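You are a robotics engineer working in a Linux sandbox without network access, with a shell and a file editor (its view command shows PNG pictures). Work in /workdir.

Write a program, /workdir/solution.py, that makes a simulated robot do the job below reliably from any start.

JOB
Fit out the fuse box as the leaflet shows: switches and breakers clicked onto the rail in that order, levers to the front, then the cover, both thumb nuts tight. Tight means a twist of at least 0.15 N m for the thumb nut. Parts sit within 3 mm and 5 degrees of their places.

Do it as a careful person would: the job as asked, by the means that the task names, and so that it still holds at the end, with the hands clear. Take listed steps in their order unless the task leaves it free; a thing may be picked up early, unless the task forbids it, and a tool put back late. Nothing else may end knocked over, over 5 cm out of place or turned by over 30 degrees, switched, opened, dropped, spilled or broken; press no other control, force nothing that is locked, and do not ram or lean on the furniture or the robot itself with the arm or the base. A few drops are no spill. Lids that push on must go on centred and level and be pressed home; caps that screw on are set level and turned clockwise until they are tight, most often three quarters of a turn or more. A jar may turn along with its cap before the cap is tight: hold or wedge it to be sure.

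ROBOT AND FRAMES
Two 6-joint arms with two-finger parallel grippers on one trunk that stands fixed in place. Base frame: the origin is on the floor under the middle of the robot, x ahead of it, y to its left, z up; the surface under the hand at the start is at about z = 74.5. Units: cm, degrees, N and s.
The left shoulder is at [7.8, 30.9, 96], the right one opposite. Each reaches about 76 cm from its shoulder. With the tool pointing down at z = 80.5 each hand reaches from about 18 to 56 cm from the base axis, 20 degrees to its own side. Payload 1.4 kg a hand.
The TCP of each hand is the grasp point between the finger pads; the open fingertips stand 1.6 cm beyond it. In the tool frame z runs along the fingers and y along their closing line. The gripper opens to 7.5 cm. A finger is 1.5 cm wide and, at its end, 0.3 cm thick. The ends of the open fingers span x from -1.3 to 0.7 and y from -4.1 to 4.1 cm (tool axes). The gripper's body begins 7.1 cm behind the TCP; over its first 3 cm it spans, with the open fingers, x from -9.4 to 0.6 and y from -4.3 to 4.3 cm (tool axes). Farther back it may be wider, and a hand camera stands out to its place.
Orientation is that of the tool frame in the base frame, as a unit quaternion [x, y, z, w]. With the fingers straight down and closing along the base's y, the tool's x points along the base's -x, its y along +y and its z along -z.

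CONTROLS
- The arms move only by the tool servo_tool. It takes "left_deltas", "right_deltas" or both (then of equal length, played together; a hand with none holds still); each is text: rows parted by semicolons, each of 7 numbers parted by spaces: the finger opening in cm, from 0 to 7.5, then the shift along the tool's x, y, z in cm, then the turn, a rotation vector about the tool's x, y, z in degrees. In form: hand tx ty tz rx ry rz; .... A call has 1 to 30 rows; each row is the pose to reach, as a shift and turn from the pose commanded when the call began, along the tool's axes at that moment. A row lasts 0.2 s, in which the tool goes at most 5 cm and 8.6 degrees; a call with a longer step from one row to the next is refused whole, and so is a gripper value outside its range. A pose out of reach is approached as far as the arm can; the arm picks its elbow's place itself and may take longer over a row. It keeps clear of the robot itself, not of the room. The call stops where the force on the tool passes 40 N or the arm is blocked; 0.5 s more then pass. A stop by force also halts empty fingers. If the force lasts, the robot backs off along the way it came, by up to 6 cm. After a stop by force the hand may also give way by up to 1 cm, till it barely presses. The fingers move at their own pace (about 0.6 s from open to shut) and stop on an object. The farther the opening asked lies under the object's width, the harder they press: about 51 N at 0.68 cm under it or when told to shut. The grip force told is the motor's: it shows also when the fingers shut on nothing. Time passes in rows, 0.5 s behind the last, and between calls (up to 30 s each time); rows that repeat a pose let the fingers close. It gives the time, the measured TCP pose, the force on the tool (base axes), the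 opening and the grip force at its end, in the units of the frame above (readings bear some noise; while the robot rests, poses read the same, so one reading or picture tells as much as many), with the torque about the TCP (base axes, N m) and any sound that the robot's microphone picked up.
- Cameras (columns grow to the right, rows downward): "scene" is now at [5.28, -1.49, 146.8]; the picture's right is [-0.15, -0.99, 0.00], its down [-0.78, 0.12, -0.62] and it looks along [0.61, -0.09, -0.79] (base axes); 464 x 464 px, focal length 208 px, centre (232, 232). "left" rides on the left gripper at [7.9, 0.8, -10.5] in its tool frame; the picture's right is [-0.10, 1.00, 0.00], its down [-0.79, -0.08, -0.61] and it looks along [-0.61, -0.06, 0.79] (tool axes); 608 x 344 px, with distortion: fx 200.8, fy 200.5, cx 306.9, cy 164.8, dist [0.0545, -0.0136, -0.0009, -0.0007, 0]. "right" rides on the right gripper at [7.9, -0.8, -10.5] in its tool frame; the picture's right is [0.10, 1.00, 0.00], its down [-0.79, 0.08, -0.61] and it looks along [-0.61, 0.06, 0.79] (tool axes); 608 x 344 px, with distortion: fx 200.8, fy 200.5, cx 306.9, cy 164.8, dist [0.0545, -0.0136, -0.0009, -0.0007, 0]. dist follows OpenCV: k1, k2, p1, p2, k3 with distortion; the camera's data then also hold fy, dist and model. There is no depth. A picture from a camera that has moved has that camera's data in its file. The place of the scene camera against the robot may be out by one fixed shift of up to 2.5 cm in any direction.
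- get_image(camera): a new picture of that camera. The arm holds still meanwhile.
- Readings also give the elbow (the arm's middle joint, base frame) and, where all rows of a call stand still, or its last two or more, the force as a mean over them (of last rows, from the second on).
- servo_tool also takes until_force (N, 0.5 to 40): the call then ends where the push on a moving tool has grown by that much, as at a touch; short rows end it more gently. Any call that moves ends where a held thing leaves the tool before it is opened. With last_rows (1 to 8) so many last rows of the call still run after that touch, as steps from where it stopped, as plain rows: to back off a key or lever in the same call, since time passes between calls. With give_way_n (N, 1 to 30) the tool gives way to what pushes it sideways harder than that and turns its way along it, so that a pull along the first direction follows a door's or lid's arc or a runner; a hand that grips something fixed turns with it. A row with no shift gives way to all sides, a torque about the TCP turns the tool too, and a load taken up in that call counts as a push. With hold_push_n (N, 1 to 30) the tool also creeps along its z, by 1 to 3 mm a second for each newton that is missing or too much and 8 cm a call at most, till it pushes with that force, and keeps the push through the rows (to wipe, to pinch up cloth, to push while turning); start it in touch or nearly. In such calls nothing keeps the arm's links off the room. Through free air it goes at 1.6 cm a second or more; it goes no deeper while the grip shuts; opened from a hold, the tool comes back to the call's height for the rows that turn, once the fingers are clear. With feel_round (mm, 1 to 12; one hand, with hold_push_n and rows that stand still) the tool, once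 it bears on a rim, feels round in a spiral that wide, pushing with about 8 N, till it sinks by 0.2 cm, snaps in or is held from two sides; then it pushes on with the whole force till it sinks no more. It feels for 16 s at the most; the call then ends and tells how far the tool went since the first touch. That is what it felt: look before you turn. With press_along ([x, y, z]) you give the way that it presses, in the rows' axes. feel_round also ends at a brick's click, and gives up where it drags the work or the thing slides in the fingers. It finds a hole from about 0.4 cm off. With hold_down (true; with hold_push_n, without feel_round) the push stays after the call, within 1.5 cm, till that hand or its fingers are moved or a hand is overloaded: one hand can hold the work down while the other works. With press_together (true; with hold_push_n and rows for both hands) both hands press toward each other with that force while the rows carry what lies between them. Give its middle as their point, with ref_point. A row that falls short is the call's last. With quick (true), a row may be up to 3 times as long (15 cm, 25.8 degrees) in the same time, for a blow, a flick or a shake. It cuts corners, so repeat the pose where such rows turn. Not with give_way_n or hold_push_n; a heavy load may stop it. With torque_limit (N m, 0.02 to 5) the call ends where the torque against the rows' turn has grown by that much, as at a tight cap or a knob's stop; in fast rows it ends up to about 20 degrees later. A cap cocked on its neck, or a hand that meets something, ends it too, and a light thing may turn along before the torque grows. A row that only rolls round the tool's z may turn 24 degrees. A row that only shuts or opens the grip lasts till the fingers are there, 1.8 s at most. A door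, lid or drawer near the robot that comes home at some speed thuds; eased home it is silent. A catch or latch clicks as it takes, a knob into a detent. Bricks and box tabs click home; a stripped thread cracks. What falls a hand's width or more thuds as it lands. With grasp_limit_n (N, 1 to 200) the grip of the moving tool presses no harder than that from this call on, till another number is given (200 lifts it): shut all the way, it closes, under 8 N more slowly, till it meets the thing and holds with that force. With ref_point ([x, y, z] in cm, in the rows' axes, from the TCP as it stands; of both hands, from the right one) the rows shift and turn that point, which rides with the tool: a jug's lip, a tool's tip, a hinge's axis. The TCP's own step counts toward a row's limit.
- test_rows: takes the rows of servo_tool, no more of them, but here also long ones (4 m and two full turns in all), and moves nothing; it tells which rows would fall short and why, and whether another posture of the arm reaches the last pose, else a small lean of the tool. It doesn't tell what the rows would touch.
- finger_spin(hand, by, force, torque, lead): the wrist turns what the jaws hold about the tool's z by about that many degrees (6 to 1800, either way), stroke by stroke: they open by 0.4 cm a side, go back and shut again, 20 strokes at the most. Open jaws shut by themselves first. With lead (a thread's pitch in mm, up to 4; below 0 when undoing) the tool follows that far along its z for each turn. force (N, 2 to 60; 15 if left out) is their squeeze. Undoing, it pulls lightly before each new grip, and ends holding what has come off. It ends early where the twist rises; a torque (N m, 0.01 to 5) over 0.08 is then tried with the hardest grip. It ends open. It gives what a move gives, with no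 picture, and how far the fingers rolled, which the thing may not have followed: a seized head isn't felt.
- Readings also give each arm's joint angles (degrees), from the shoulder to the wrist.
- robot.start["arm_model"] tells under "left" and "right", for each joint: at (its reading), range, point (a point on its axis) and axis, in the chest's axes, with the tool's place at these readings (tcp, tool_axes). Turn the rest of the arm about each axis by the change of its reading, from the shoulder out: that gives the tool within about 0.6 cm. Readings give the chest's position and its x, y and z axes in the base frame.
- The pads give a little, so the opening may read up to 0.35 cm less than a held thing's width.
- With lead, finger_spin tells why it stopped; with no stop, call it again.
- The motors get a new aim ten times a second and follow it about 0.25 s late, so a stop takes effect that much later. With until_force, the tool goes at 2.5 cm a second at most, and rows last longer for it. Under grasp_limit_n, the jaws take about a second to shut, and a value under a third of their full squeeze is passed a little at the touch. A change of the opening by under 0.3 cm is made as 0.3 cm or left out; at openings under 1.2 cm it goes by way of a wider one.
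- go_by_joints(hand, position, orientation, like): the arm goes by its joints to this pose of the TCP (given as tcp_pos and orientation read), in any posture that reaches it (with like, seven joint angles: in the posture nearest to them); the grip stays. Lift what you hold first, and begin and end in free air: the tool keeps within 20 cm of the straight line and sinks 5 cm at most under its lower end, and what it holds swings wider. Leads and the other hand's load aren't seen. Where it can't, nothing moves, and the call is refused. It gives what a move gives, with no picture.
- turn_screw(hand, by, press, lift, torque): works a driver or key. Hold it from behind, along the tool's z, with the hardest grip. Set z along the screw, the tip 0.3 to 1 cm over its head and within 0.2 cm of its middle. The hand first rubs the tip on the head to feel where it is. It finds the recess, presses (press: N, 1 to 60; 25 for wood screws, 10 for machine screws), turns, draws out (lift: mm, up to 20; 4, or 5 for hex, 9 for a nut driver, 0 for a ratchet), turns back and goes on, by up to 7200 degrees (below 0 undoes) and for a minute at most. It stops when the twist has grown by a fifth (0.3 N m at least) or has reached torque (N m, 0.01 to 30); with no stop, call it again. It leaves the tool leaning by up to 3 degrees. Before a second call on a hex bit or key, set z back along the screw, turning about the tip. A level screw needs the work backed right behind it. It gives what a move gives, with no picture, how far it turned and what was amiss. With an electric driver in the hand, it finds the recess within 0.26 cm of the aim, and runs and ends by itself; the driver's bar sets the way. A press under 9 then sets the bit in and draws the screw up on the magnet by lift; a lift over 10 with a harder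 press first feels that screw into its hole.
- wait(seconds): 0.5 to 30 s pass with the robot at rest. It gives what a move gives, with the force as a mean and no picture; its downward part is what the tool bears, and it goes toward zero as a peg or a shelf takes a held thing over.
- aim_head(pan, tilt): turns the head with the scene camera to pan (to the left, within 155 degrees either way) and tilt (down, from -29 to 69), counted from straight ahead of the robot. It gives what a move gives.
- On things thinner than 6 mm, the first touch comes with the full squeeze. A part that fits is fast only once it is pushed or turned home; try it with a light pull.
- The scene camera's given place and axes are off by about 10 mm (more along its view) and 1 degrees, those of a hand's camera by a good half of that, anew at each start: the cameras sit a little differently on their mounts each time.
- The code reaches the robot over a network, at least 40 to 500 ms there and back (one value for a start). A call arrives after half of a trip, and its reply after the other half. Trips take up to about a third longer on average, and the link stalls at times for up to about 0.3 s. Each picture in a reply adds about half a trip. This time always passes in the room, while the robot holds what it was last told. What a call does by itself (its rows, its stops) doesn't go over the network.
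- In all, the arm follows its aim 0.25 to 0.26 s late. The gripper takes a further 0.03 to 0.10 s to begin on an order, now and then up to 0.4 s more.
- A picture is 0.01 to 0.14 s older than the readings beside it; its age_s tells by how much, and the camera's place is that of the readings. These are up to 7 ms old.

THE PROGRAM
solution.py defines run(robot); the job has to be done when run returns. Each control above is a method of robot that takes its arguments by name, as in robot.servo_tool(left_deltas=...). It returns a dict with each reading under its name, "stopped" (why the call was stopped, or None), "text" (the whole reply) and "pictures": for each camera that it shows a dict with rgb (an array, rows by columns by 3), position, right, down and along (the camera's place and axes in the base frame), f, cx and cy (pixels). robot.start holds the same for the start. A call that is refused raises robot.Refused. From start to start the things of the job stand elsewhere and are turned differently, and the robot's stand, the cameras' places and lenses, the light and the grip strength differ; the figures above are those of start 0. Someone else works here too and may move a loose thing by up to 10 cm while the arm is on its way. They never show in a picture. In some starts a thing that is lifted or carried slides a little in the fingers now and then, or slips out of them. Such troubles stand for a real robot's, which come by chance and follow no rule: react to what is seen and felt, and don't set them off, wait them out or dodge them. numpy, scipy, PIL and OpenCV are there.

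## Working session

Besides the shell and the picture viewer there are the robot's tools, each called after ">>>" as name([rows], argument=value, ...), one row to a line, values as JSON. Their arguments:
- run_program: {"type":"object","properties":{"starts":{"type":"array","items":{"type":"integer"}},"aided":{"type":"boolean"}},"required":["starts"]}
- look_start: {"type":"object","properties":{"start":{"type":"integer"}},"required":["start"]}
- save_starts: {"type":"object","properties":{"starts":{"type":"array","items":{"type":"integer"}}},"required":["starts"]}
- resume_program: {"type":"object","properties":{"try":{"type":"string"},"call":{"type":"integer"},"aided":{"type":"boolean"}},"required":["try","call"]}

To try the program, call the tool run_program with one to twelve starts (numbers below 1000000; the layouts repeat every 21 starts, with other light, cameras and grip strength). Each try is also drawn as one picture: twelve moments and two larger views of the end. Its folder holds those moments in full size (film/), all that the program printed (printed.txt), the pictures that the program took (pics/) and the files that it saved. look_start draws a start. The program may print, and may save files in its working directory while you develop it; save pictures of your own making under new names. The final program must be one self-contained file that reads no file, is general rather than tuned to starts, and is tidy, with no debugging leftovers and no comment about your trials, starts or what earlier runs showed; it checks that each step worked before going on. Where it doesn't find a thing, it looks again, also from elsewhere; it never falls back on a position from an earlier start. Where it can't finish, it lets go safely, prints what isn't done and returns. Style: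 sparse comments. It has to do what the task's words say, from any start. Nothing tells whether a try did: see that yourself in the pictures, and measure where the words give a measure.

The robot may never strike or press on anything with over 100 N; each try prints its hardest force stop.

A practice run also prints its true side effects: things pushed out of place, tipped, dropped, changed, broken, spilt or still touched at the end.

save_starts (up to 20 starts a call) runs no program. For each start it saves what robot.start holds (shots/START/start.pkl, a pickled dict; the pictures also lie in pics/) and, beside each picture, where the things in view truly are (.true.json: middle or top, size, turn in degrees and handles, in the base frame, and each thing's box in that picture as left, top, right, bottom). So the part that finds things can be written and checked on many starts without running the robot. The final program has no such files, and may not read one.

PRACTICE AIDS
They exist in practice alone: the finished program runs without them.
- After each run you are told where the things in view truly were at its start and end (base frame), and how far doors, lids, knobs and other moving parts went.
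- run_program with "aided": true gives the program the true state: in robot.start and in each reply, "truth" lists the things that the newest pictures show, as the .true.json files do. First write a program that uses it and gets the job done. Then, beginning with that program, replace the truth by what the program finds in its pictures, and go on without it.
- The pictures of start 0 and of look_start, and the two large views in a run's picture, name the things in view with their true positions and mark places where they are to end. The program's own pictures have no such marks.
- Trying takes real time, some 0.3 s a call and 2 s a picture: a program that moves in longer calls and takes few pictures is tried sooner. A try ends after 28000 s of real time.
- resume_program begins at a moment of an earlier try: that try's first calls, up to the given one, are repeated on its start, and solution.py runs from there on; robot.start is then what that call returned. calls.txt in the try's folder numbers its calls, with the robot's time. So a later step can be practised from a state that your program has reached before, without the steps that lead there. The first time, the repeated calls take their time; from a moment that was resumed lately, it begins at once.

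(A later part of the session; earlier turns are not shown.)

```bash
cd /workdir && cat src/i_search.py src/j_plan.py src/k_handle.py
```

```text
# ---------------------------------------------------------------- finding things

CHANCE_MERIT = 0.75
LEANINGS = [shift(z=2) @ spin(axis, degrees) for axis in (X, Y) for degrees in (-60, -30, 30, 60)]


@functools.lru_cache(32)
def likeness(view, tint):
    """How much each pixel has of one of the tints, where it has no more of another."""
    colours = view.blurred(1.0)
    light, hue, maps = colours[..., 0], colours[..., 1:], {}
    for name, colour in TINTS.items():
        a, b = unit((colour @ OPPONENT)[1:])
        maps[name] = (hue @ (a, b) - 2.5 * np.abs(hue @ (-b, a))) / (light + 30)
    maps["black"] = 1 - (light + 1.5 * np.linalg.norm(hue, axis=2)) / 130
    return np.where(maps[tint] >= np.max(list(maps.values()), axis=0), maps[tint].clip(0), 0).astype(np.float32)


def patches(view, like, size, tint, others):
    """Rays to patches of a tint, the plainest first, leaving out those on the other bodies."""
    peak = (cv2.GaussianBlur(like, (0, 0), 0.35 * size) - cv2.GaussianBlur(like, (0, 0), size)) * view.free
    v, u = np.nonzero((peak == cv2.dilate(peak, np.ones((2 * int(size) + 1,) * 2))) & (peak > 0.015))
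    for pixel in np.c_[u, v][np.argsort(-peak[v, u])][:80]:
        around = view.rays(pixel + np.array(list(itertools.product((-3, 0, 3), repeat=2))))
        if np.abs(cast_all(others, around)[1] - TINTS[tint]).max(1).min() > 40:
            yield around[4]


def alike(thing, T, other):
    """Whether two poses are much the same, a nut's turn about its own axis aside."""
    moved = carry(T, [(0, 0, 0), thing.mark]) - carry(other, [(0, 0, 0), thing.mark])
    return np.linalg.norm(moved[1]) < 1.2 and np.linalg.norm(moved[1] - moved[0]) < 0.6


class Finder(Mover):
    def hunches(self, view, camera, thing, point):
        """Batches of rough poses in the camera, each with its spread; the likelier batches come first."""
        turn, eye, others = camera[:3, :3], inv(camera)[:3, 3], self.bodies(camera, thing)
        if not thing.tint:
            spread = both(turn) @ np.sqrt(spreads(1.5, 1.5, 1.5, 6, 6, 8))
            yield [(camera @ shift(point[0] + x, point[1] + y, TABLE_Z), spread)
                   for x, y in itertools.product(range(-12, 13, 2), repeat=2)]
            return
        size, marks = thing.patch * view.f / np.linalg.norm(point - eye), []
        for ray in patches(view, likeness(view, thing.tint), size, thing.tint, others):
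            depth, ray = cast_all(others, ray[None])[0][0], ray @ turn
            if ray[2] < -0.2 and np.linalg.norm(eye + ray * (point - eye)[2] / ray[2] - point) < 20:
                floor = max(eye[2] + depth * ray[2], TABLE_Z)
                marks += [(unit(ray), floor)] + [(unit(ray), TABLE_Z + 1)] * int(floor > TABLE_Z + 3)
        spread = np.sqrt(spreads(*[0.15 * thing.patch + 0.15] * 2, 0.1, 7, 7, 10))
        for stances in (thing.stances[:1], thing.stances[1:], LEANINGS):
            batch = []
            for (ray, floor), stance, yaw in itertools.islice(itertools.product(marks, stances, range(0, 360, 30)), 380):
                height = floor + carry(stance, thing.mark)[2]
                T = standing(*eye + ray * (height - eye[2]) / ray[2], yaw) @ pose(stance[:3, :3]) @ shift(*-thing.mark)
                deeper = np.r_[3 * thing.shape.spacing * ray, 0, 0, 0]
                batch.append((camera @ T, both(turn) @ lever(-T[:3, :3] @ thing.mark) @ np.c_[spread, deeper]))
            yield batch

    def weighed(self, view, camera, thing, T, hunch, spread):
        """The fit near T, without merit if the tint is wrong or the thing would be inside another."""
        others = self.bodies(camera, thing)
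        _, T = search(view, thing.shape, T, 0.4 * spread, others, (2.5, 1.8, 1.2, 0.9), 60)
        fit = Fit(view, thing.shape, T, others, np.linalg.inv(spread @ spread.T), hunch)
        fit.merit *= np.exp(-fit.surprise / 120)
        if thing.tint:
            middle, mark = carry(fit.T, [thing.shape.middle]), view.pixels(carry(fit.T, [thing.mark]))
            fit.merit *= all(shape.distance(carry(inv(at), middle), 1) > 0.3 for shape, at in others)
            fit.merit *= 1 if view.sample(mark, likeness(view, thing.tint)) > 0.05 else 0.4
        return fit

    def guesses(self, view, camera, thing, point):
        """The likeliest poses of a thing that lies somewhere round a point."""
        fits = []
        for batch, enough in zip(self.hunches(view, camera, thing, point), (1 if thing in self.nuts else 0.74, 0.7, 0)):
            rough = [(*search(view, thing.shape, T, spread, (), (4, 2.5, 2.1), 45), T, spread) for T, spread in batch]
            rough.sort(key=lambda found: -found[0])
            fits += [self.weighed(view, camera, thing, *found[1:]) for found in rough[:30 if thing.tint else 8]]
            fits = sorted((fit for fit in fits if fit.merit > CHANCE_MERIT), key=lambda fit: -fit.merit)
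            if fits and fits[0].quality > enough:
                break
        return [inv(camera) @ fit.T for fit in fits]

    def ranked(self, thing, poses, sights):
        """Distinct poses with what each picture has to say for them, the best first."""
        ranking = []
        for T in poses:
            if len(ranking) < 8 and not any(alike(thing, T, other) for other, _ in ranking):
                spread, votes = lever(-T[:3, :3] @ thing.shape.middle) @ np.sqrt(spreads(0.5, 0.5, 0.3, 3, 3, 3)), []
                for view, camera in sights:
                    turned = both(camera[:3, :3]) @ spread
                    _, near = search(view, thing.shape, camera @ T, turned, (), (4, 2.5, 2.1), 200)
                    fit = self.weighed(view, camera, thing, near, camera @ T, turned)
                    votes.append((fit.merit - CHANCE_MERIT) * min(1, fit.count / 40))
                ranking.append((inv(camera) @ fit.T if votes[-1] > 0 else T, np.array(votes)))
        return sorted((entry for entry in ranking if entry[1].sum() > 0), key=lambda entry: -entry[1].sum())

    def adopt(self, arm, view, camera, thing, ranking):
        """Takes the best pose for true if two pictures agree on it and it has no close rival."""
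        T, votes = ranking[0]
        rivals = [against.sum() for other, against in ranking
                  if not alike(thing, T, other) and np.linalg.norm((T - other)[:3] @ np.r_[thing.shape.middle, 1]) < 2]
        if (votes > 0.15).sum() < 2 or votes[-1] < 0.15 or votes.sum() < 0.6 + max(rivals, default=0) * (len(votes) < 4):
            return False
        if thing.tint:
            self.put(thing, T, spreads(1, 1, 1, 6, 6, 6))
        else:
            self.put(thing, standing(*T[:2, 3], TABLE_Z, yaw_of(T)), spreads(4, 4, 0.03, 0.1, 0.1, 8))
        if not self.track(arm, view, thing, camera @ T):
            thing.T = None
        return thing.T is not None

    def level(self, thing):
        """What seems to stand nearly level does stand level."""
        for stance in thing.stances[:1 if thing in self.nuts else None]:
            up = (thing.T @ inv(stance))[:3, 2]
            if up[2] > np.cos((10 if thing in self.nuts else 3.5) * DEG):
                information = spreads(0, 0, 0, 1, 1, 0) / (0.6 * DEG) ** 4
                pull = information @ np.r_[0, 0, 0, np.cross(up, Z)]
                self.belief.update(self.belief.slopes((thing, np.eye(6))), pull, information)

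    def find(self, point, *things, arm=None, looks=24):
        """Looks for things from one side after another, round a point first and then all over the table."""
        sides = [thing.T[1, 3] for thing in (self.rack, self.tray)]
        spots = itertools.product((30, 43, 56), np.linspace(min(sides) - 3, max(sides) + 3, 6), [TABLE_Z + 2])
        spots = [point] * 2 + sorted(map(np.array, spots), key=lambda spot: np.linalg.norm(spot - point)) * 2
        sights, rankings = [], {thing: [] for thing in things}
        for thing in things:
            thing.T = None
        for turn, lean in itertools.islice(itertools.cycle(((-30, 10), (30, 10), (0, 25), (-60, 0), (60, 0))), looks):
            hints = [carry(ranking[0][0], thing.shape.middle) for thing, ranking in rankings.items() if ranking]
            hints = [hint for hint in hints if np.linalg.norm(hint - hints[0]) < 20]
            spot = np.mean(hints, axis=0) if hints else spots.pop(0)
            looker = arm or self.free_arm(spot)
            self.travel(looker, self.vantage(looker, spot, 20 if things[0] in self.nuts else 26, turn, lean), 7.5)
            view = self.picture(looker)
            unseen = [mark for mark in self.landmarks(spot) if things[0].tint and not self.track(looker, view, mark)]
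            sights = sights[-3:] + [(view, looker.camera.tool @ inv(looker.tool))]
            for thing in list(rankings):
                poses = [T for T, _ in rankings[thing][:4]]
                rankings[thing] = self.ranked(thing, poses + self.guesses(*sights[-1], thing, spot), sights)
                if rankings[thing] and self.adopt(looker, *sights[-1], thing, rankings[thing]):
                    del rankings[thing]
            for mark in unseen:
                self.track(looker, view, mark)
            if not rankings:
                for thing in things:
                    self.level(thing)
                return
        raise Setback("not found: " + ", ".join(thing.name for thing in rankings))

    def overview(self, pan):
        """Rough poses of the box and the two boards, from the head's camera."""
        self.robot.aim_head(pan=pan, tilt=52)
        picture = self.robot.get_image(camera="scene")["pictures"]["scene"]
        view, camera, found = View(picture), inv(camera_pose(picture)), []
        spread = both(camera[:3, :3]) @ np.sqrt(spreads(2.5, 2.5, 0.5, 0, 0, 7))
        for shape in (self.box.shape, self.rack.shape, self.tray.shape.joined(self.cover.shape, COVER_ON_BOARD)):
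            starts = [shift(x, y, TABLE_Z) for x in range(34, 66, 5) for y in range(-70, 71, 5)
                      if all(abs(y - T[1, 3]) > 24 for T in found)]
            _, T = max((search(view, shape, camera @ T, spread, (), (2.5, 2.1, 1.2), 80) for T in starts), key=lambda s: s[0])
            T = inv(camera) @ T
            found.append(standing(*T[:2, 3], TABLE_Z, yaw_of(T)))
        return found


# ---------------------------------------------------------------- choosing grips

def way_in(tool):
    """The upward direction between the fingers, along which they come and go."""
    return unit(Z - tool[2, 1] * tool[:3, 1])


def raised(tool, height):
    return shift(*height * way_in(tool)) @ tool


def free_spots(bench, thing):
    """A few spots of the table with room for a thing, the best first."""
    sides = [board.T[1, 3] for board in (bench.rack, bench.tray)]
    spots = np.array(list(itertools.product(range(28, 52, 3), np.arange(min(sides), max(sides) + 9, 3), [TABLE_Z])))
    room = np.full(len(spots), 15.0)
    for other in bench.known(thing):
        room = np.minimum(room, other.shape.distance(carry(inv(other.place), spots + 0.7 * Z), 15))
    needed = min(np.ptp(thing.shape.skin, axis=0).max() / 2 + 1, room.max())
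    merit = np.where(room >= needed, np.minimum(room, 10), -np.inf)
    merit -= 0.04 * np.linalg.norm(spots - thing.middle, axis=1) + 0.05 * (spots[:, 0] - 39) ** 2
    chosen = []
    while len(chosen) < 5 and merit.max() > -np.inf:
        chosen.append(spots[merit.argmax()])
        merit[np.linalg.norm(spots - chosen[-1], axis=1) < 12] = -np.inf
    return chosen


class Plan:
    """The cheapest chain of grips, with rests on the table between them, that brings a part to its goal."""
    START, GOAL, REGRIP = 0, 1, 4.0

    def __init__(self, bench, thing, goal):
        self.bench, self.thing = bench, thing
        self.holds = [(arm, grip) for arm in bench.arms for grip in thing.grips]
        if thing.holder:
            self.holds.append((thing.holder, self.present_grip()))
        rests = [standing(*spot, yaw) @ stance
                 for spot in free_spots(bench, thing) for stance in thing.stances[:3] for yaw in range(0, 360, 20)]
        self.poses = np.array([thing.place, goal] + rests)
        self.costs = self.rough_costs()
        self.costs[self.GOAL, [not grip.final for _, grip in self.holds]] = np.inf
        self.openings = {}
        while True:
            chain = self.cheapest()
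            untried = [link for link in chain if link not in self.openings]
            if not untried:
                break
            if len(self.openings) > 1500:
                raise Setback(f"no free way to grip the {thing.name}")
            for link in untried:
                self.weigh(*link)
        self.arm, self.grip = self.holds[chain[0][1]]
        self.opening = self.openings[chain[0]]
        stop = chain[0 if thing.holder else 1][0]
        self.rest = None if stop == self.GOAL else self.poses[stop]

    def present_grip(self):
        grip, T = self.thing.grip, inv(self.thing.T)
        slid, turned = apart(grip.T @ shift(*PAD), T @ shift(*PAD))
        return Grip(T, grip.width, 0, grip.final and slid < 0.8 and turned < 25)

    def rough_costs(self):
        """Cost of each hold at each pose, by reach, lean and the table alone."""
        costs = np.empty((len(self.poses), len(self.holds)))
        for k, (arm, grip) in enumerate(self.holds):
            tools = self.poses @ grip.T
            tools[self.START] = self.poses[self.START] @ grip.taking
            points, extra = hand_points(round(grip.width + 1, 1))
            lowest = (tools[:, 2, :3] @ points.T - extra).min(1) + tools[:, 2, 3] - TABLE_Z
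            margin = np.minimum(arm.links.margin(tools), arm.links.margin(shift(z=2.5) @ tools) + 0.3)
            cost = grip.cost + np.maximum(2.2 - margin, 0) ** 2 + 1.5 * (1 + tools[:, 2, 2])
            cost += np.abs(arm.links.joints(tools)[:, 4:]).sum(1) / 400
            costs[:, k] = np.where((lowest > 0.02) & (margin > 0.6) & (np.abs(tools[:, 2, 1]) < 0.75), cost, np.inf)
        return costs

    def cheapest(self):
        """Pairs of pose and hold, in the order in which they come."""
        onward = np.where(np.arange(len(self.poses)) == self.GOAL, 0, np.inf)
        usable = len(self.holds) - bool(self.thing.holder)
        for _ in range(4):
            holding = (self.costs + onward[:, None]).min(0)
            onward[2:] = self.REGRIP + (self.costs[2:] + holding)[:, :usable].min(1)
        chain, stop, hold = [], self.START, usable
        while stop != self.GOAL:
            if chain or not self.thing.holder:
                hold = (self.costs[stop] + holding)[:usable].argmin()
                chain.append((stop, hold))
            stop = (self.costs[:, hold] + onward).argmin()
            chain.append((stop, hold))
            if len(chain) > 10 or np.isinf(onward[stop] + sum(self.costs[link] for link in chain)):
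                raise Setback(f"the {self.thing.name} can't be gripped where it is")
        return chain

    def weigh(self, stop, hold):
        """Adds what it costs that other things are near, and picks the opening that suits them."""
        grip = self.holds[hold][1]
        tool = self.poses[stop] @ (grip.taking if stop == self.START else grip.T)
        tools = [raised(tool, height) for height in (0, 0.7, 1.5, 2.5, 4)]
        shut = self.bench.clearance(tools, grip.width, [self.thing])
        choices = []
        for play in (1.0, 0.7, 0.4):
            opening = min(grip.width + 2 * play, 7.5)
            choices.append((min(self.bench.clearance(tools, opening, [self.thing]), play - 0.2), opening))
        room, self.openings[stop, hold] = max(choices)
        room = min(room, shut)
        self.costs[stop, hold] += 6 * max(0.3 - room, 0) if room > 0.02 else np.inf


# ---------------------------------------------------------------- taking and leaving things

class Handler(Finder):
    def pick(self, thing, arm, grip, opening):
        def tool(height):
            return raised(thing.T @ grip.taking, height)

        planned = tool(0)
        depth = max((carry(thing.T, thing.shape.skin) - carry(planned, FINGERTIP[0])) @ way_in(planned))
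        depth = float(np.clip(depth, 1.5, 4))
        self.travel(arm, tool(depth + 3), opening)
        self.check(arm, thing)
        if np.any(np.greater(apart(planned, tool(0)), (1.5, 8))):
            raise Setback(f"the {thing.name} has moved")
        arm.settle(tool(depth), within=0.2, tries=2)
        self.check(arm, thing)
        arm.move(tool(depth - 0.3))
        if arm.settle(tool(0), within=0.15, tries=1) > 0.5:
            raise Setback(f"the fingers did not get round the {thing.name}")
        arm.fingers(0)
        if abs(arm.width - grip.width) > 0.6:
            raise Setback(f"the fingers missed the {thing.name}")
        self.hold(arm, thing, grip)
        arm.move(shift(z=2.5) @ arm.tool, pace=0.7)

    def hold(self, arm, thing, grip):
        """From here on the part rides with the tool, squared up by the pads."""
        T = inv(arm.tool) @ thing.T
        pad = T @ grip.T @ shift(*PAD)
        T = shift(y=-pad[1, 3]) @ spin(np.cross(pad[:3, 1], Y), 1 / DEG, pad[:3, 3]) @ T
        about = lever(T[:3, 3] - PAD)
        self.put(thing, T, about @ spreads(0.15, 0.05, 0.2, 1 + apart(grip.T, grip.taking)[1] / 2, 2, 1) @ about.T, arm)
        arm.held, thing.grip = thing, grip

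    def release(self, arm, play=0.7):
        thing, tool = arm.held, arm.tool
        arm.held = None
        self.put(thing, thing.place, spreads(0.2, 0.2, 0.2, 1.5, 1.5, 1.5))
        arm.move(tool)
        arm.fingers(min(arm.width + 2 * play, 7.5))
        arm.move(raised(tool, 2), arm.links.leaned(raised(tool, 4.5)), pace=1)

    def set_down(self, thing, rest):
        arm = thing.holder
        self.travel(arm, shift(z=3) @ rest @ inv(thing.T))
        self.look(arm, thing, *self.landmarks(rest[:3, 3]))
        arm.settle(shift(z=1) @ rest @ inv(thing.T), within=0.25, tries=1)
        arm.move(rest @ inv(thing.T), force=-2 * Z, pace=0.5, rest=1)
        self.release(arm, 1)
        self.look(arm, thing)

    def withdraw(self, arm):
        """Eases off, lets go of anything that isn't a part, and rises."""
        if arm.held and arm.width < EMPTY:
            self.put(arm.held, arm.held.place, spreads(2, 2, 2, 20, 20, 20))
            arm.held = None
        tool = arm.links.leaned(arm.tool, 0)
        if not arm.held:
            arm.move(tool, rest=2, opening=min(arm.width + 1.4, 7.5))
        if tool[2, 3] < TABLE_Z + 14:
            arm.move(*(arm.links.leaned(raised(tool, height), 0.3) for height in (2, 4.5)), pace=1)

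    def shove(self, arm, begin, end, at=None):
        """Takes the box along on the table, leaning into it as hard as its friction asks."""
        way = unit(end[:3, 3] - begin[:3, 3])
        force = 0.65 * self.box.weight
        with contextlib.suppress(Setback):
            arm.push(begin, [2 * way, 0.8 * force * way], pace=0.8)
            for _ in range(4):
                arm.move(end, force=force * way, at=at, pace=1, rest=1)
                short = (end[:3, 3] - arm.tool[:3, 3]) @ way
                if short < 1.2:
                    break
                force += min(0.7 * short, 4)
        moved = (arm.tool[:3, 3] - begin[:3, 3]) * (1, 1, 0)
        self.put(self.box, shift(*moved) @ self.box.T, spreads(1, 1, 0.02, 0.05, 0.05, 4))
        last = shift(*moved) @ pose(end[:3, :3], begin[:3, 3])
        arm.move(last, pace=2)
        return last

    def reach_box(self, touches, goal, opening, back=np.eye(4)):
        """Brings the arm that reaches best to one of these tool poses in the box's frame."""
        def reserve(choice):
            return min(*choice[0].links.margin(np.array([self.box.T, goal]) @ choice[1]), 2.5)

        arm, touch = max(((arm, touch) for touch in touches for arm in self.arms), key=reserve)
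        self.travel(arm, shift(z=5) @ back @ self.box.T @ touch, opening)
        self.check(arm, self.box)
        if arm.settle(back @ self.box.T @ touch, tries=0) > 1.2:
            raise Setback("the hand did not get to the box's wall")
        return arm, touch

    def drag_box(self, place):
        """Drags the open box by its front wall."""
        touches = [shift(-7.35, 0, RIM - 0.3) @ pointing(yaw, lean) for lean in (0, 12, 24) for yaw in (90, -90)]
        arm, touch = self.reach_box(touches, shift(*place), 3)
        arm.fingers(0)
        last = self.shove(arm, self.box.T @ touch, shift(*place) @ touch, place + RIM * Z)
        arm.fingers(3)
        arm.move(shift(z=4) @ last)

    def push_box(self, yaw, distance):
        """Pushes the box along yaw with shut fingers, off its middle if it has to be squared."""
        way = carry(spin(Z, yaw), X)
        aside = np.clip(yaw_of(self.box.T) * DEG * (200 / distance + 5), -4, 4)
        spot = spin(Z, yaw) @ shift(-abs(way @ (7.5, 13.5, 0)) - 0.9, aside, 5.6)
        touches = [spot @ spin(Y, -20) @ pointing(turn) for turn in (90, -90)]
        onward, back = shift(*distance * way), shift(*-1.3 * way)
        arm, touch = self.reach_box(touches, onward @ self.box.T, 0, back)
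        arm.move(back @ self.shove(arm, self.box.T @ touch, onward @ self.box.T @ touch))
```

```bash
cd /workdir && cat src/m_job.py exp/lib.py exp/e7.py; cat tools/b.sh tools/n.sh tools/o.py tools/s.py tools/ed.py
```

```text
# ---------------------------------------------------------------- the job

WORK_X, WORK_Y = 38.0, -2.0  # both arms reach the whole box here
NUT_TORQUE = 0.22


class Job(Handler):
    def __init__(self, robot):
        super().__init__(robot)
        self.home = None
        self.seats = {part: (0, slot_y(part.tint), RAIL_TOP - GROOVE) for part in self.breakers}
        self.seats.update({self.cover: (0, 0, RIM), self.nuts[0]: (0, -STUD_Y, RIM + PLATE), self.nuts[1]: (0, STUD_Y, RIM + PLATE)})

    def goal(self, thing):
        return self.box.T @ shift(*self.seats[thing])

    def over(self, thing, height, aside=0.0):
        """The tool pose that holds a part over its place."""
        return self.goal(thing) @ shift(0, -aside, height) @ inv(thing.T)

    def offset(self, thing):
        return inv(self.goal(thing)) @ thing.place

    def sits(self, thing, *within):
        offset = self.offset(thing)
        turned = tilt_of(offset) / 3 if thing in self.nuts else apart(offset, np.eye(4))[1]
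        return np.all(np.abs(offset[:3, 3]) < within) and turned < 4

    def fasten(self, thing):
        """From here on the part counts as a piece of the box."""
        self.box.shape = self.box.shape.joined(thing.shape, self.seats[thing])
        self.box.weight += thing.weight
        thing.T = None

    def survey(self, box):
        for arm in self.arms:
            if arm.busy:
                self.park(arm)
        rough = dict(zip((box, self.rack, self.tray), self.overview(next(self.pans))))
        for thing, T in rough.items():
            self.put(thing, T, spreads(3, 3, 0.03, 0.1, 0.1, 3))
        self.find(box.middle, box, looks=5)
        self.home = box.T
        for board in (self.rack, self.tray):
            self.put(board, shift(*box.T[:3, 3] - rough[box][:3, 3]) @ rough[board], spreads(1, 1, 0.03, 0.1, 0.1, 2))
        # The hands keep out of the room behind the box, where the leaflet stands, and beyond the cover.
        self.fixtures += [(Shape([((15, 40), span(24), (0, 22), WHITE)]), box.T),
                          (Shape([(span(60), (-60, -26), (0, 22), WHITE)]), shift(*self.tray.T[:3, 3]))]
        self.cover.last_seen = carry(self.tray.T, COVER_ON_BOARD)
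        for nut in self.nuts:
            nut.last_seen = carry(self.tray.T, (-10, 0, 2))
        for part in self.breakers:
            part.last_seen = self.rack.middle + 5 * Z
        for things in ([self.cover], self.nuts):
            with contextlib.suppress(Setback):
                self.find(things[0].last_seen, *things, looks=8)

    def review(self, thing, arm=None):
        """Looks at a thing from above, and searches for it if it is not where it should be."""
        if thing.T is not None:
            looker = arm or self.free_arm(thing.middle)
            self.travel(looker, self.vantage(looker, thing.middle, 26), 7.5)
            with contextlib.suppress(Setback):
                return self.check(looker, thing)
        self.find(thing.last_seen, thing, arm=arm)

    def fetch_box(self, box):
        place = np.array([WORK_X, min(WORK_Y, carry(self.rack.T, self.rack.shape.skin)[:, 1].min() - 17), TABLE_Z])
        for slack in (1, 1.3, 2):
            if np.all(np.abs([*(box.T[:3, 3] - place)[:2], yaw_of(box.T)]) < slack * np.array([1.5, 1.8, 5])):
                break
            self.drag_box(place)
            self.review(box)
        self.find(box.middle, box, arm=self.free_arm(self.rack.middle))
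        with contextlib.suppress(Setback):
            self.find(self.breakers[0].last_seen, *sorted(self.breakers, key=lambda part: part.tint == "black"), looks=8)

    def return_box(self, box):
        for _ in range(8):
            x, y, _ = self.home[:3, 3] + (-0.7, 0.5, 0) - box.T[:3, 3]
            if abs(y) > 1.8:
                self.push_box(90 * np.sign(y), min(abs(y), 11))
            elif x > 1.8:
                self.push_box(0, min(x, 11))
            else:
                return
            self.review(box)
        raise Setback("the box did not get back to its place")

    def bring(self, thing):
        """Gets a part into a grip from which it can be fitted."""
        for _ in range(5):
            if not thing.holder:
                plan = Plan(self, thing, self.goal(thing))
                self.pick(thing, plan.arm, plan.grip, plan.opening)
                self.check(plan.arm, thing)
            plan = Plan(self, thing, self.goal(thing))
            if plan.rest is None:
                return thing.holder
            self.set_down(thing, plan.rest)
        raise Setback(f"no good grip on the {thing.name}")

    def snapped(self):
        return any("snap" in arm.heard for arm in self.arms)

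    def fit_breaker(self, part):
        if not (self.snapped() and self.sits(part, 0.3, 0.3, 0.3)):
            arm = self.bring(part)
            self.left.heard = self.right.heard = ""
            self.lower_breaker(arm, part)
            self.press_breaker(arm, part)
        if part.holder:
            self.release(part.holder)
        self.fasten(part)
        self.left.heard = self.right.heard = ""

    def lower_breaker(self, arm, part):
        """Brings it down a little to the right of its place, and slides it down its left neighbour."""
        self.travel(arm, self.over(part, 8, 1))
        self.check(arm, part, self.box)
        arm.move(self.over(part, 6, 1), self.over(part, 4, 0.8))
        arm.settle(self.over(part, 3.4, 0.6), part.T[:3, 3], 0.2, 2)
        self.check(arm, part, self.box)
        height = 3.1 if part is self.breakers[-1] else 1.2
        arm.settle(self.over(part, height, 0.3), part.T[:3, 3], 0.15)
        back, left, foot = self.goal(part)[:3, (0, 1, 3)].T
        arm.move(self.over(part, height), force=left, at=foot + (height + 1.5) * Z, pace=0.5)
        arm.move(self.over(part, 0), force=left - 2.5 * Z, at=foot + 3 * Z, pace=0.4, rest=1)
        self.check(arm, part, self.box)
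        if not self.sits(part, 0.2, 0.25, 0.3):
            arm.push(self.over(part, 0), [2 * k * back + 2 * left - 3 * Z for k in (1, -1, 0)], foot, pace=0.4, rest=1)
            self.check(arm, part, self.box)
        if not self.sits(part, 0.25, 0.3, 0.36):
            raise Setback(f"the {part.name} did not drop onto the rail")

    def press_breaker(self, arm, part):
        left, foot = self.goal(part)[:3, (1, 3)].T
        with contextlib.suppress(Setback):
            for force in (20, 28, 35):
                if not self.snapped():
                    arm.push(self.over(part, 0), [0.5 * left - force * Z], foot, rest=2)
        arm.push(self.over(part, 0), [-2 * Z], foot)
        if not self.snapped():
            raise Setback(f"the {part.name} did not click")

    def lower_onto_studs(self, thing, heights, seated):
        """Lines a part up from some heights, and lets it down till it is no higher than seated."""
        arm = self.bring(thing)
        self.travel(arm, self.over(thing, 4.5))
        self.check(arm, thing, self.box)
        for height in heights:
            arm.settle(self.over(thing, height), thing.T[:3, 3], 0.08)
            self.check(arm, thing, self.box)
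        if not self.sits(thing, 0.25, 0.25, 3):
            raise Setback(f"the {thing.name} is not lined up")
        middle = self.goal(thing)[:3, 3]
        arm.move(self.over(thing, seated / 2), force=-2 * Z, at=middle, pace=0.3, rest=2)
        self.check(arm, thing, self.box)
        for size in (1.5, 2.5):
            if not self.sits(thing, 0.3, 0.3, seated):
                circle = [(size * np.cos(a), size * np.sin(a), -1) for a in range(8)]
                arm.push(self.over(thing, seated / 2), circle + [-2 * Z], middle, pace=0.5, rest=2)
                self.check(arm, thing, self.box)
        if not self.sits(thing, 0.35, 0.35, seated + 0.1):
            raise Setback(f"the {thing.name} did not go onto its stud")
        self.release(arm)
        self.check(arm, thing, self.box)

    def fit_cover(self, cover):
        def seated():
            return not cover.holder and self.sits(cover, 0.3, 0.3, 0.3) and tilt_of(self.offset(cover)) < 1.8

        if not seated():
            self.lower_onto_studs(cover, (2.8, 1.9, 1.9), 0.2)
        if not seated():
            raise Setback("the cover is not down")
        self.fasten(cover)

    def fit_nut(self, nut):
        if nut.holder or not self.sits(nut, 0.35, 0.35, 0.9):
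            self.lower_onto_studs(nut, (1.8, 1.55), 0.8)
        if not self.sits(nut, 0.35, 0.35, 0.9):
            raise Setback("the nut did not stay on its stud")
        self.tighten(nut)
        self.fasten(nut)

    def tighten(self, nut):
        def tool(height):
            return self.goal(nut) @ pinch((0, 0, KNURL + np.clip(self.offset(nut)[2, 3], 0, 0.7) + height), pointing(yaw))

        arm = self.free_arm(nut.middle)
        out = nut.middle - arm.links.base
        yaw = np.arctan2(out[1], out[0]) / DEG
        self.travel(arm, tool(4), 4.5)
        self.check(arm, nut, self.box)
        stops = 0
        for _ in range(10):
            arm.settle(tool(0), within=0.1)
            stops = stops + 1 if arm.twist(120 if stops else 720, NUT_TORQUE) else 0
            arm.move(shift(z=3) @ arm.tool, tool(3), opening=4.5)
            self.check(arm, nut, self.box)
            if stops == 2 and self.sits(nut, 0.35, 0.35, 0.25):
                return
            if stops == 2:
                arm.settle(tool(0))
                arm.twist(-360, 2 * NUT_TORQUE)
                break
        raise Setback("the nut did not run down its thread")

    def recover(self, thing):
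        for arm in self.arms:
            if arm.busy:
                with contextlib.suppress(Setback):
                    self.withdraw(arm)
        if self.home is None:
            return
        if thing.holder and not self.look(thing.holder, thing):
            self.lay_aside(thing)
        if thing is self.box or self.box in self.doubted or self.box.T is None:
            self.review(self.box)
        if thing.grips and not thing.holder:
            self.find(thing.last_seen, thing)

    def lay_aside(self, thing):
        """Lets go of a part just over a free spot of the table."""
        arm, spot = thing.holder, free_spots(self, thing)[0]
        lowest = carry(thing.place, thing.shape.skin)[:, 2].min()
        tool = shift(*(spot - thing.middle)[:2], TABLE_Z - lowest) @ arm.tool
        self.travel(arm, shift(z=3) @ tool)
        arm.move(arm.links.leaned(shift(z=0.3) @ tool), pace=0.5)
        self.release(arm, 1.5)

    def persist(self, step, thing, tries=10):
        for attempt in range(tries):
            try:
                if attempt or thing.T is None:
                    self.recover(thing)
                step(thing)
                return True
            except (Setback, self.robot.Refused) as trouble:
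                print(f"{thing.name}, try {attempt + 1}: {trouble}")
        return False

    def stand_clear(self):
        for arm in self.arms:
            for step in (self.withdraw, lambda arm: arm.held and self.lay_aside(arm.held), self.park):
                if arm.busy or arm.held:
                    with contextlib.suppress(Setback, self.robot.Refused):
                        step(arm)

    def work(self):
        steps = [("find the fuse box", self.survey, self.box), ("draw the box near", self.fetch_box, self.box)]
        steps += [(f"fit the {part.name}", self.fit_breaker, part) for part in self.breakers]
        steps += [("fit the cover", self.fit_cover, self.cover)]
        steps += [(f"tighten the {side} nut", self.fit_nut, nut) for side, nut in zip(("right", "left"), self.nuts)]
        while steps and self.persist(*steps[0][1:]):
            steps.pop(0)
        undone = [what for what, _, _ in steps]
        if undone:
            self.stand_clear()
        if self.home is not None and not self.persist(self.return_box, self.box):
            undone.append("put the box back")
        self.stand_clear()
        print("Not done: " + "; ".join(undone) if undone else "The fuse box is fitted out.")


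def run(robot):
    Job(robot).work()


import pickle, time, traceback
np.set_printoptions(precision=2, suppress=True, linewidth=200)
LOG, NOTES = [], []
def note(*a):
    NOTES.append(f'[{len(LOG)}] ' + ' '.join(str(np.round(x, 2)) if isinstance(x, (float, np.floating)) else str(x) for x in a))
def show(T): return np.r_[T[:3, 3], rotvec(T[:3, :3]) / DEG]
def showgap(a, b): g = gap(a, b); return np.r_[g[:3], g[3:] / DEG]
def ori(x, y, z, yaw=0, lean=0, roll=0): return shift(x, y, z) @ pointing(yaw, lean) @ spin(X, -roll)
class Spy:
    def __init__(s, robot): s._r = robot; s.start = robot.start; s.Refused = robot.Refused; s.truth = {}; s.eat(robot.start)
    def eat(s, r):
        n = 0
        for t in r.get('truth') or []:
            k = t['name']
            if k == 'thumb nut': k += str(n); n += 1
            s.truth[k] = t
    def __getattr__(s, k):
        def call(**kw):
            r = getattr(s._r, k)(**kw); s.eat(r)
            LOG.append(dict(tag=k, kw=kw, r=r))
            txt = ' | '.join(l for l in r['text'].split('\n') if not l.startswith(('clock', 'left_', 'right_', 'chest', 'head', 'left joints', 'right joints', 'stopped in', 'truth')))
            side = kw.get('hand') or ('left' if 'left_deltas' in kw else 'right')
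            if k in ('get_image', 'aim_head'): note('pic', *kw.values())
            else: note(k[:5], side[0], 't=%.1f' % r['clock'], r[side + '_tcp_pos'], 'F', r.get(side + '_mean force', r[side + '_force']), 'g', r[side + '_grip_width'], r[side + '_grasp_force'], {a: b for a, b in kw.items() if 'deltas' not in a} or '', r['stopped'] or '', txt[:300])
            return r
        return call
def true_pose(robot, name):
    for k, t in robot.truth.items():
        if k == name or k.split()[0] + ' part' == name or (name == 'cover' and k == 'fuse box cover'):
            if name == 'cover' and k == 'cover board': continue
            return standing(t['centre'][0], t['centre'][1], t['foot_top_z'][0], t['yaw'] + 90)
FITS = []
_fit = Fit.__init__
def fit_init(self, view, shape, T, others=(), prior=None, expected=None, *a, **k):
    _fit(self, view, shape, T, others, prior, expected, *a, **k)
    s = gap(expected, self.T) if expected is not None else None
    self.chi = s @ prior @ s if s is not None else 0; FITS.append(self)
Fit.__init__ = fit_init
_track = Bench.track
def track(self, arm, view, thing, *a, **k):
    t0 = time.process_time(); before = inv(arm.tool) @ thing.place; FITS.clear()
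    ok = _track(self, arm, view, thing, *a, **k)
    fit = max(FITS, key=lambda f: f.quality)
    LOG[-1].setdefault('fits', []).append((thing.name, fit.T, carry(fit.T, fit.outline.points), fit.hits, fit.outline.sure))
    LOG[-1].update(mount=arm.camera.tool, tool=arm.tool, read=arm.read, width=arm.width, world=[(t.name, t.place) for t in self.known()])
    note('   fit' if ok else '   NOFIT', thing.name, *['q%.2f/%d/x%d' % (f.quality, f.count, f.chi) for f in FITS], 'at', show(thing.place), 'chg', showgap(before, inv(arm.tool) @ thing.place), '%.1fs' % (time.process_time() - t0))
    return ok
Bench.track = track
_play = Arm.play
def play(self, *a, **k):
    try: return _play(self, *a, **k)
    finally: LOG[-1].update(cmd=self.command, read=self.read, side=self.side)
Arm.play = play
_plan = Plan.__init__
def plan(self, bench, thing, *a, **k):
    t0 = time.process_time(); _plan(self, bench, thing, *a, **k)
    out = []
    for s, h in self.cheapest():
        arm, g = self.holds[h]; T = self.poses[s] @ g.T
        out.append(f'{arm.side[0]} w{g.width:.1f} at {np.round(T[:3, 3])} z{np.round(T[:3, 2], 1)} m{arm.links.margin(T):.1f} c{self.costs[s, h]:.1f}')
    note('PLAN', thing.name, ' > '.join(out), len(self.openings), '%.1fs' % (time.process_time() - t0))
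Plan.__init__ = plan
_sb = Setback.__init__
def sb(self, *a): _sb(self, *a); note('SETBACK', *a)
Setback.__init__ = sb
def run(robot):
    try: main(Spy(robot))
    except Exception: note(traceback.format_exc()); print(traceback.format_exc()[-900:])
    finally:
        pickle.dump(dict(start=robot.start, log=LOG), open('log.pkl', 'wb')); open('notes.txt', 'w').write('\n'.join(NOTES))
def seed(b, robot):
    for t in b.things:
        T = true_pose(robot, t.name + (str(b.nuts.index(t)) if t in b.nuts else ''))
        if T is not None: b.put(t, T, spreads(.3, .3, .03, .1, .1, 1))
def mv(x=0, y=0, z=0): return np.array([x, y, z, 0, 0, 0.])
def tru(robot, name):
    B = true_pose(robot, 'fuse box')
    if B is None: return ''
    for k, t in robot.truth.items():
        if k == name or k.split()[0] + ' part' == name or (name == 'cover' and k == 'fuse box cover'):
            return f"TRUE {carry(inv(B), t['centre'])} yaw {t['yaw'] - robot.truth['fuse box']['yaw']} tilt {t['tilt']} box {B[:2, 3]} {yaw_of(B):.0f}"
_ranked = Finder.ranked
def ranked(self, thing, poses, sights):
    r = _ranked(self, thing, poses, sights)
    note('   RANK', thing.name, len(poses), *[f'{carry(T, thing.shape.middle).round(1)} t{tilt_of(T):.0f} y{yaw_of(T):.0f} {v.round(1)};' for T, v in r[:3]], 'cpu %.0f' % time.process_time())
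    return r
Finder.ranked = ranked
def main(robot):
    b = Job(robot); _check = b.check
    def check(arm, *things):
        try: _check(arm, *things)
        finally:
            t = things[0]
            if t.grips and b.box.T is not None: note('REL', t.name, show(b.offset(t)), *([tru(robot, 'thumb nut%d' % k) for k in (0, 1)] if t in b.nuts else [tru(robot, t.name)]))
            elif not t.grips: note('BOX', show(t.T), tru(robot, 'fuse box'))
    b.check = check
    _p = b.persist
    def persist(step, thing): note('STEP', step.__name__, thing.name); return _p(step, thing, 5)
    b.persist = persist
    b.work(); print(len(LOG), 'calls', 'cpu %.0f' % time.process_time())
#!/bin/bash
cd /workdir; cat src/[a-z]_*.py exp/lib.py exp/$1.py > solution.py; python3 -m pyflakes solution.py 2>/dev/null; python3 -c "import ast;ast.parse(open('solution.py').read())"
#!/bin/bash
# n.sh run from to [regex] [width]
awk -v a=$2 -v b=$3 '{n=substr($1,2)+0} /^\[/ && n>=a && n<=b' /workdir/runs/$1/notes.txt | grep -E "${4:-.}" | sed -E 's/ +/ /g; s/\[ /[/g; s/ \]/]/g; s/; the commanded pose is now the measured one//; s/, / /g' | cut -c1-${5:-200}
# overlay: o.py run scale cols n...
import sys;sys.path.insert(0,'/workdir/tools')
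from u import *
exec(''.join(open(f).read() for f in sorted(glob.glob('/workdir/src/[a-e]_*.py'))))
d=load(sys.argv[1])['log'];sc=float(sys.argv[2]);ims=[]
for n in sys.argv[4:]:
    crop=(60,0,560,260);raw=n.endswith('r');n=n.rstrip('r')
    if ':' in n: n,c=n.split(':');crop=tuple(map(int,c.split(',')))
    e=d[int(n)-1];cam,p=next(iter(e['r']['pictures'].items()));v=View(p)
    if cam=='scene' and crop==(60,0,560,260): crop=(0,100,464,360)
    im=cv2.resize((255*np.clip(v.image/255,0,1)**.8).astype(np.uint8),None,fx=sc,fy=sc,interpolation=cv2.INTER_CUBIC)
    for name,T,pts,hits,sure in ([] if raw else e.get('fits',[])):
        for (x,y),h,s in zip((v.pixels(pts)+.5)*sc-.5,hits,sure):
            if abs(x)<1e4 and abs(y)<1e4: cv2.circle(im,(int(x*16),int(y*16)),12,((0,255,0) if s else (0,200,255)) if h else ((255,0,0) if s else (255,0,255)),-1,cv2.LINE_AA,4)
    im=np.ascontiguousarray(im[int(crop[1]*sc):int(crop[3]*sc),int(crop[0]*sc):int(crop[2]*sc)][::(1 if cam=='scene' else -1),::(1 if cam=='scene' else -1)])
    cv2.putText(im,n,(3,12),0,.45,(255,255,0));ims.append(im)
sheet(ims,int(sys.argv[3]))
import sys;sys.path.insert(0,'/workdir/tools')
from u import *
exec(''.join(open(f).read() for f in sorted(glob.glob('/workdir/src/[a-z]_*.py'))))
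def ori(x, y, z, yaw=0, lean=0, roll=0): return shift(x, y, z) @ pointing(yaw, lean) @ spin(X, -roll)
def show(T): return np.r_[T[:3, 3], rotvec(T[:3, :3]) / DEG]
def showgap(a, b): g = gap(a, b); return np.r_[g[:3], g[3:] / DEG]
K={'left':Linkage((6,30,96)),'right':Linkage((6,-30,96))}
def sub(p,*pairs):
    s=open(p).read()
    for a,b in pairs:
        assert s.count(a)==1,(s.count(a),a)
        s=s.replace(a,b)
    open(p,'w').write(s)
def cut(p,a,b,new):
    s=open(p).read();i=s.index(a);j=s.index(b,i+1) if b else len(s)
    open(p,'w').write(s[:i]+new+s[j:])
```

```bash
cd /workdir && ls runs/ | tail -8; ls runs/012_start0 | head; cat tools/u.py; cat /tmp/sc.py 2>/dev/null; cat runs/012_start0/printed.txt
```

```text
011_start0
011_start1
011_start11
011_start18
011_start2
011_start8
012_start0
012_start1
calls.txt
film
film.png
log.pkl
notes.txt
pics
printed.txt
solution.py
import pickle,glob,numpy as np,cv2
from PIL import Image,ImageDraw
np.set_printoptions(precision=2,suppress=True,linewidth=200)
def load(run): return pickle.load(open(glob.glob(f'/workdir/runs/{run}*/log.pkl')[0],'rb'))
def pics(d):
    out=[];last=d['start']
    for i,e in enumerate(d['log']):
        if 'clock' in e['r']: last=e['r']
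        for cam,p in e['r'].get('pictures',{}).items(): out.append(dict(i=i+1,tag=e['tag'],cam=cam,p=p,rd=last,truth=e['r'].get('truth')))
    return out
def sheet(ims,cols,fn='/workdir/v/a.png'):
    ims=[Image.fromarray(i) if isinstance(i,np.ndarray) else i for i in ims]
    w=max(i.width for i in ims);h=max(i.height for i in ims)
    W=Image.new('RGB',(w*cols,h*((len(ims)+cols-1)//cols)))
    for k,i in enumerate(ims): W.paste(i,(w*(k%cols),h*(k//cols)))
    W.save(fn)
def zoom(rgb,box,sc,gamma=1,ticks=20):
    x0,y0,x1,y1=box
    a=(255*(rgb[y0:y1,x0:x1]/255.)**gamma).astype(np.uint8)
    im=Image.fromarray(a).resize((int((x1-x0)*sc),int((y1-y0)*sc)),Image.BICUBIC);D=ImageDraw.Draw(im)
    if ticks:
        for x in range(-(-x0//ticks)*ticks,x1,ticks):
            D.text(((x-x0+.5)*sc+2,0),str(x),fill='yellow')
            for y in range(-(-y0//ticks)*ticks,y1,ticks):
                u,v=(x-x0+.5)*sc,(y-y0+.5)*sc;D.ellipse((u-1,v-1,u+1,v+1),fill='red')
        for y in range(-(-y0//ticks)*ticks,y1,ticks): D.text((0,(y-y0+.5)*sc),str(y),fill='yellow')
    return im
exec(open('tools/s.py').read())
import time
def truthpose(tr,name):
    for t in tr:
        if t['name']==name: return standing(t['centre'][0], t['centre'][1], t['foot_top_z'][0], t['yaw'] + 90)
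shapes={'fuse box':(box_shape(),0),'fuse box cover':(cover_shape().joined(cover_board_shape(),(-2,0,-2.1)),2.1),'breaker board':(breaker_board_shape(),0)}
for r in sorted(glob.glob('runs/00[6-9]*')+glob.glob('runs/01*')):
    d=pickle.load(open(f'{r}/log.pkl','rb'))
    for e in d['log']:
        if 'scene' in e['r'].get('pictures',{}): break
    else: continue
    p=e['r']['pictures']['scene'];v=View(p);C=inv(camera_pose(p));out=[];t0=time.time();taken=[]
    for name,(sh,h) in shapes.items():
        S=both(C[:3,:3])@np.sqrt(spreads(3,3,.5,0,0,6));res=[]
        for x,y in itertools.product(range(36,64,8),range(-64,60,8)):
            if any(abs(y-q)<20 for q in taken): continue
            res.append(search(v,sh,C@standing(x,y,TABLE_Z+h),S,blurs=(2.5,2.1,1.2),count=80))
        res.sort(key=lambda a:-a[0]);W=inv(C)@res[0][1];taken.append(W[1,3])
        sec=[s for s,T in res if apart(T,res[0][1])[0]>8][0];T=truthpose(e['r']['truth']+d['start']['truth'],name)
        out.append(f"{res[0][0]:.2f}/{sec:.2f} {showgap(T,W)[[0,1,5]].round(1) if T is not None else show(W)[[0,1,5]].round(1)}")
    print(r[5:],*out,'%.0fs'%(time.time()-t0))
thumb nut, try 1: the nut did not run down its thread
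The fuse box is fitted out.
597 calls cpu 155
```

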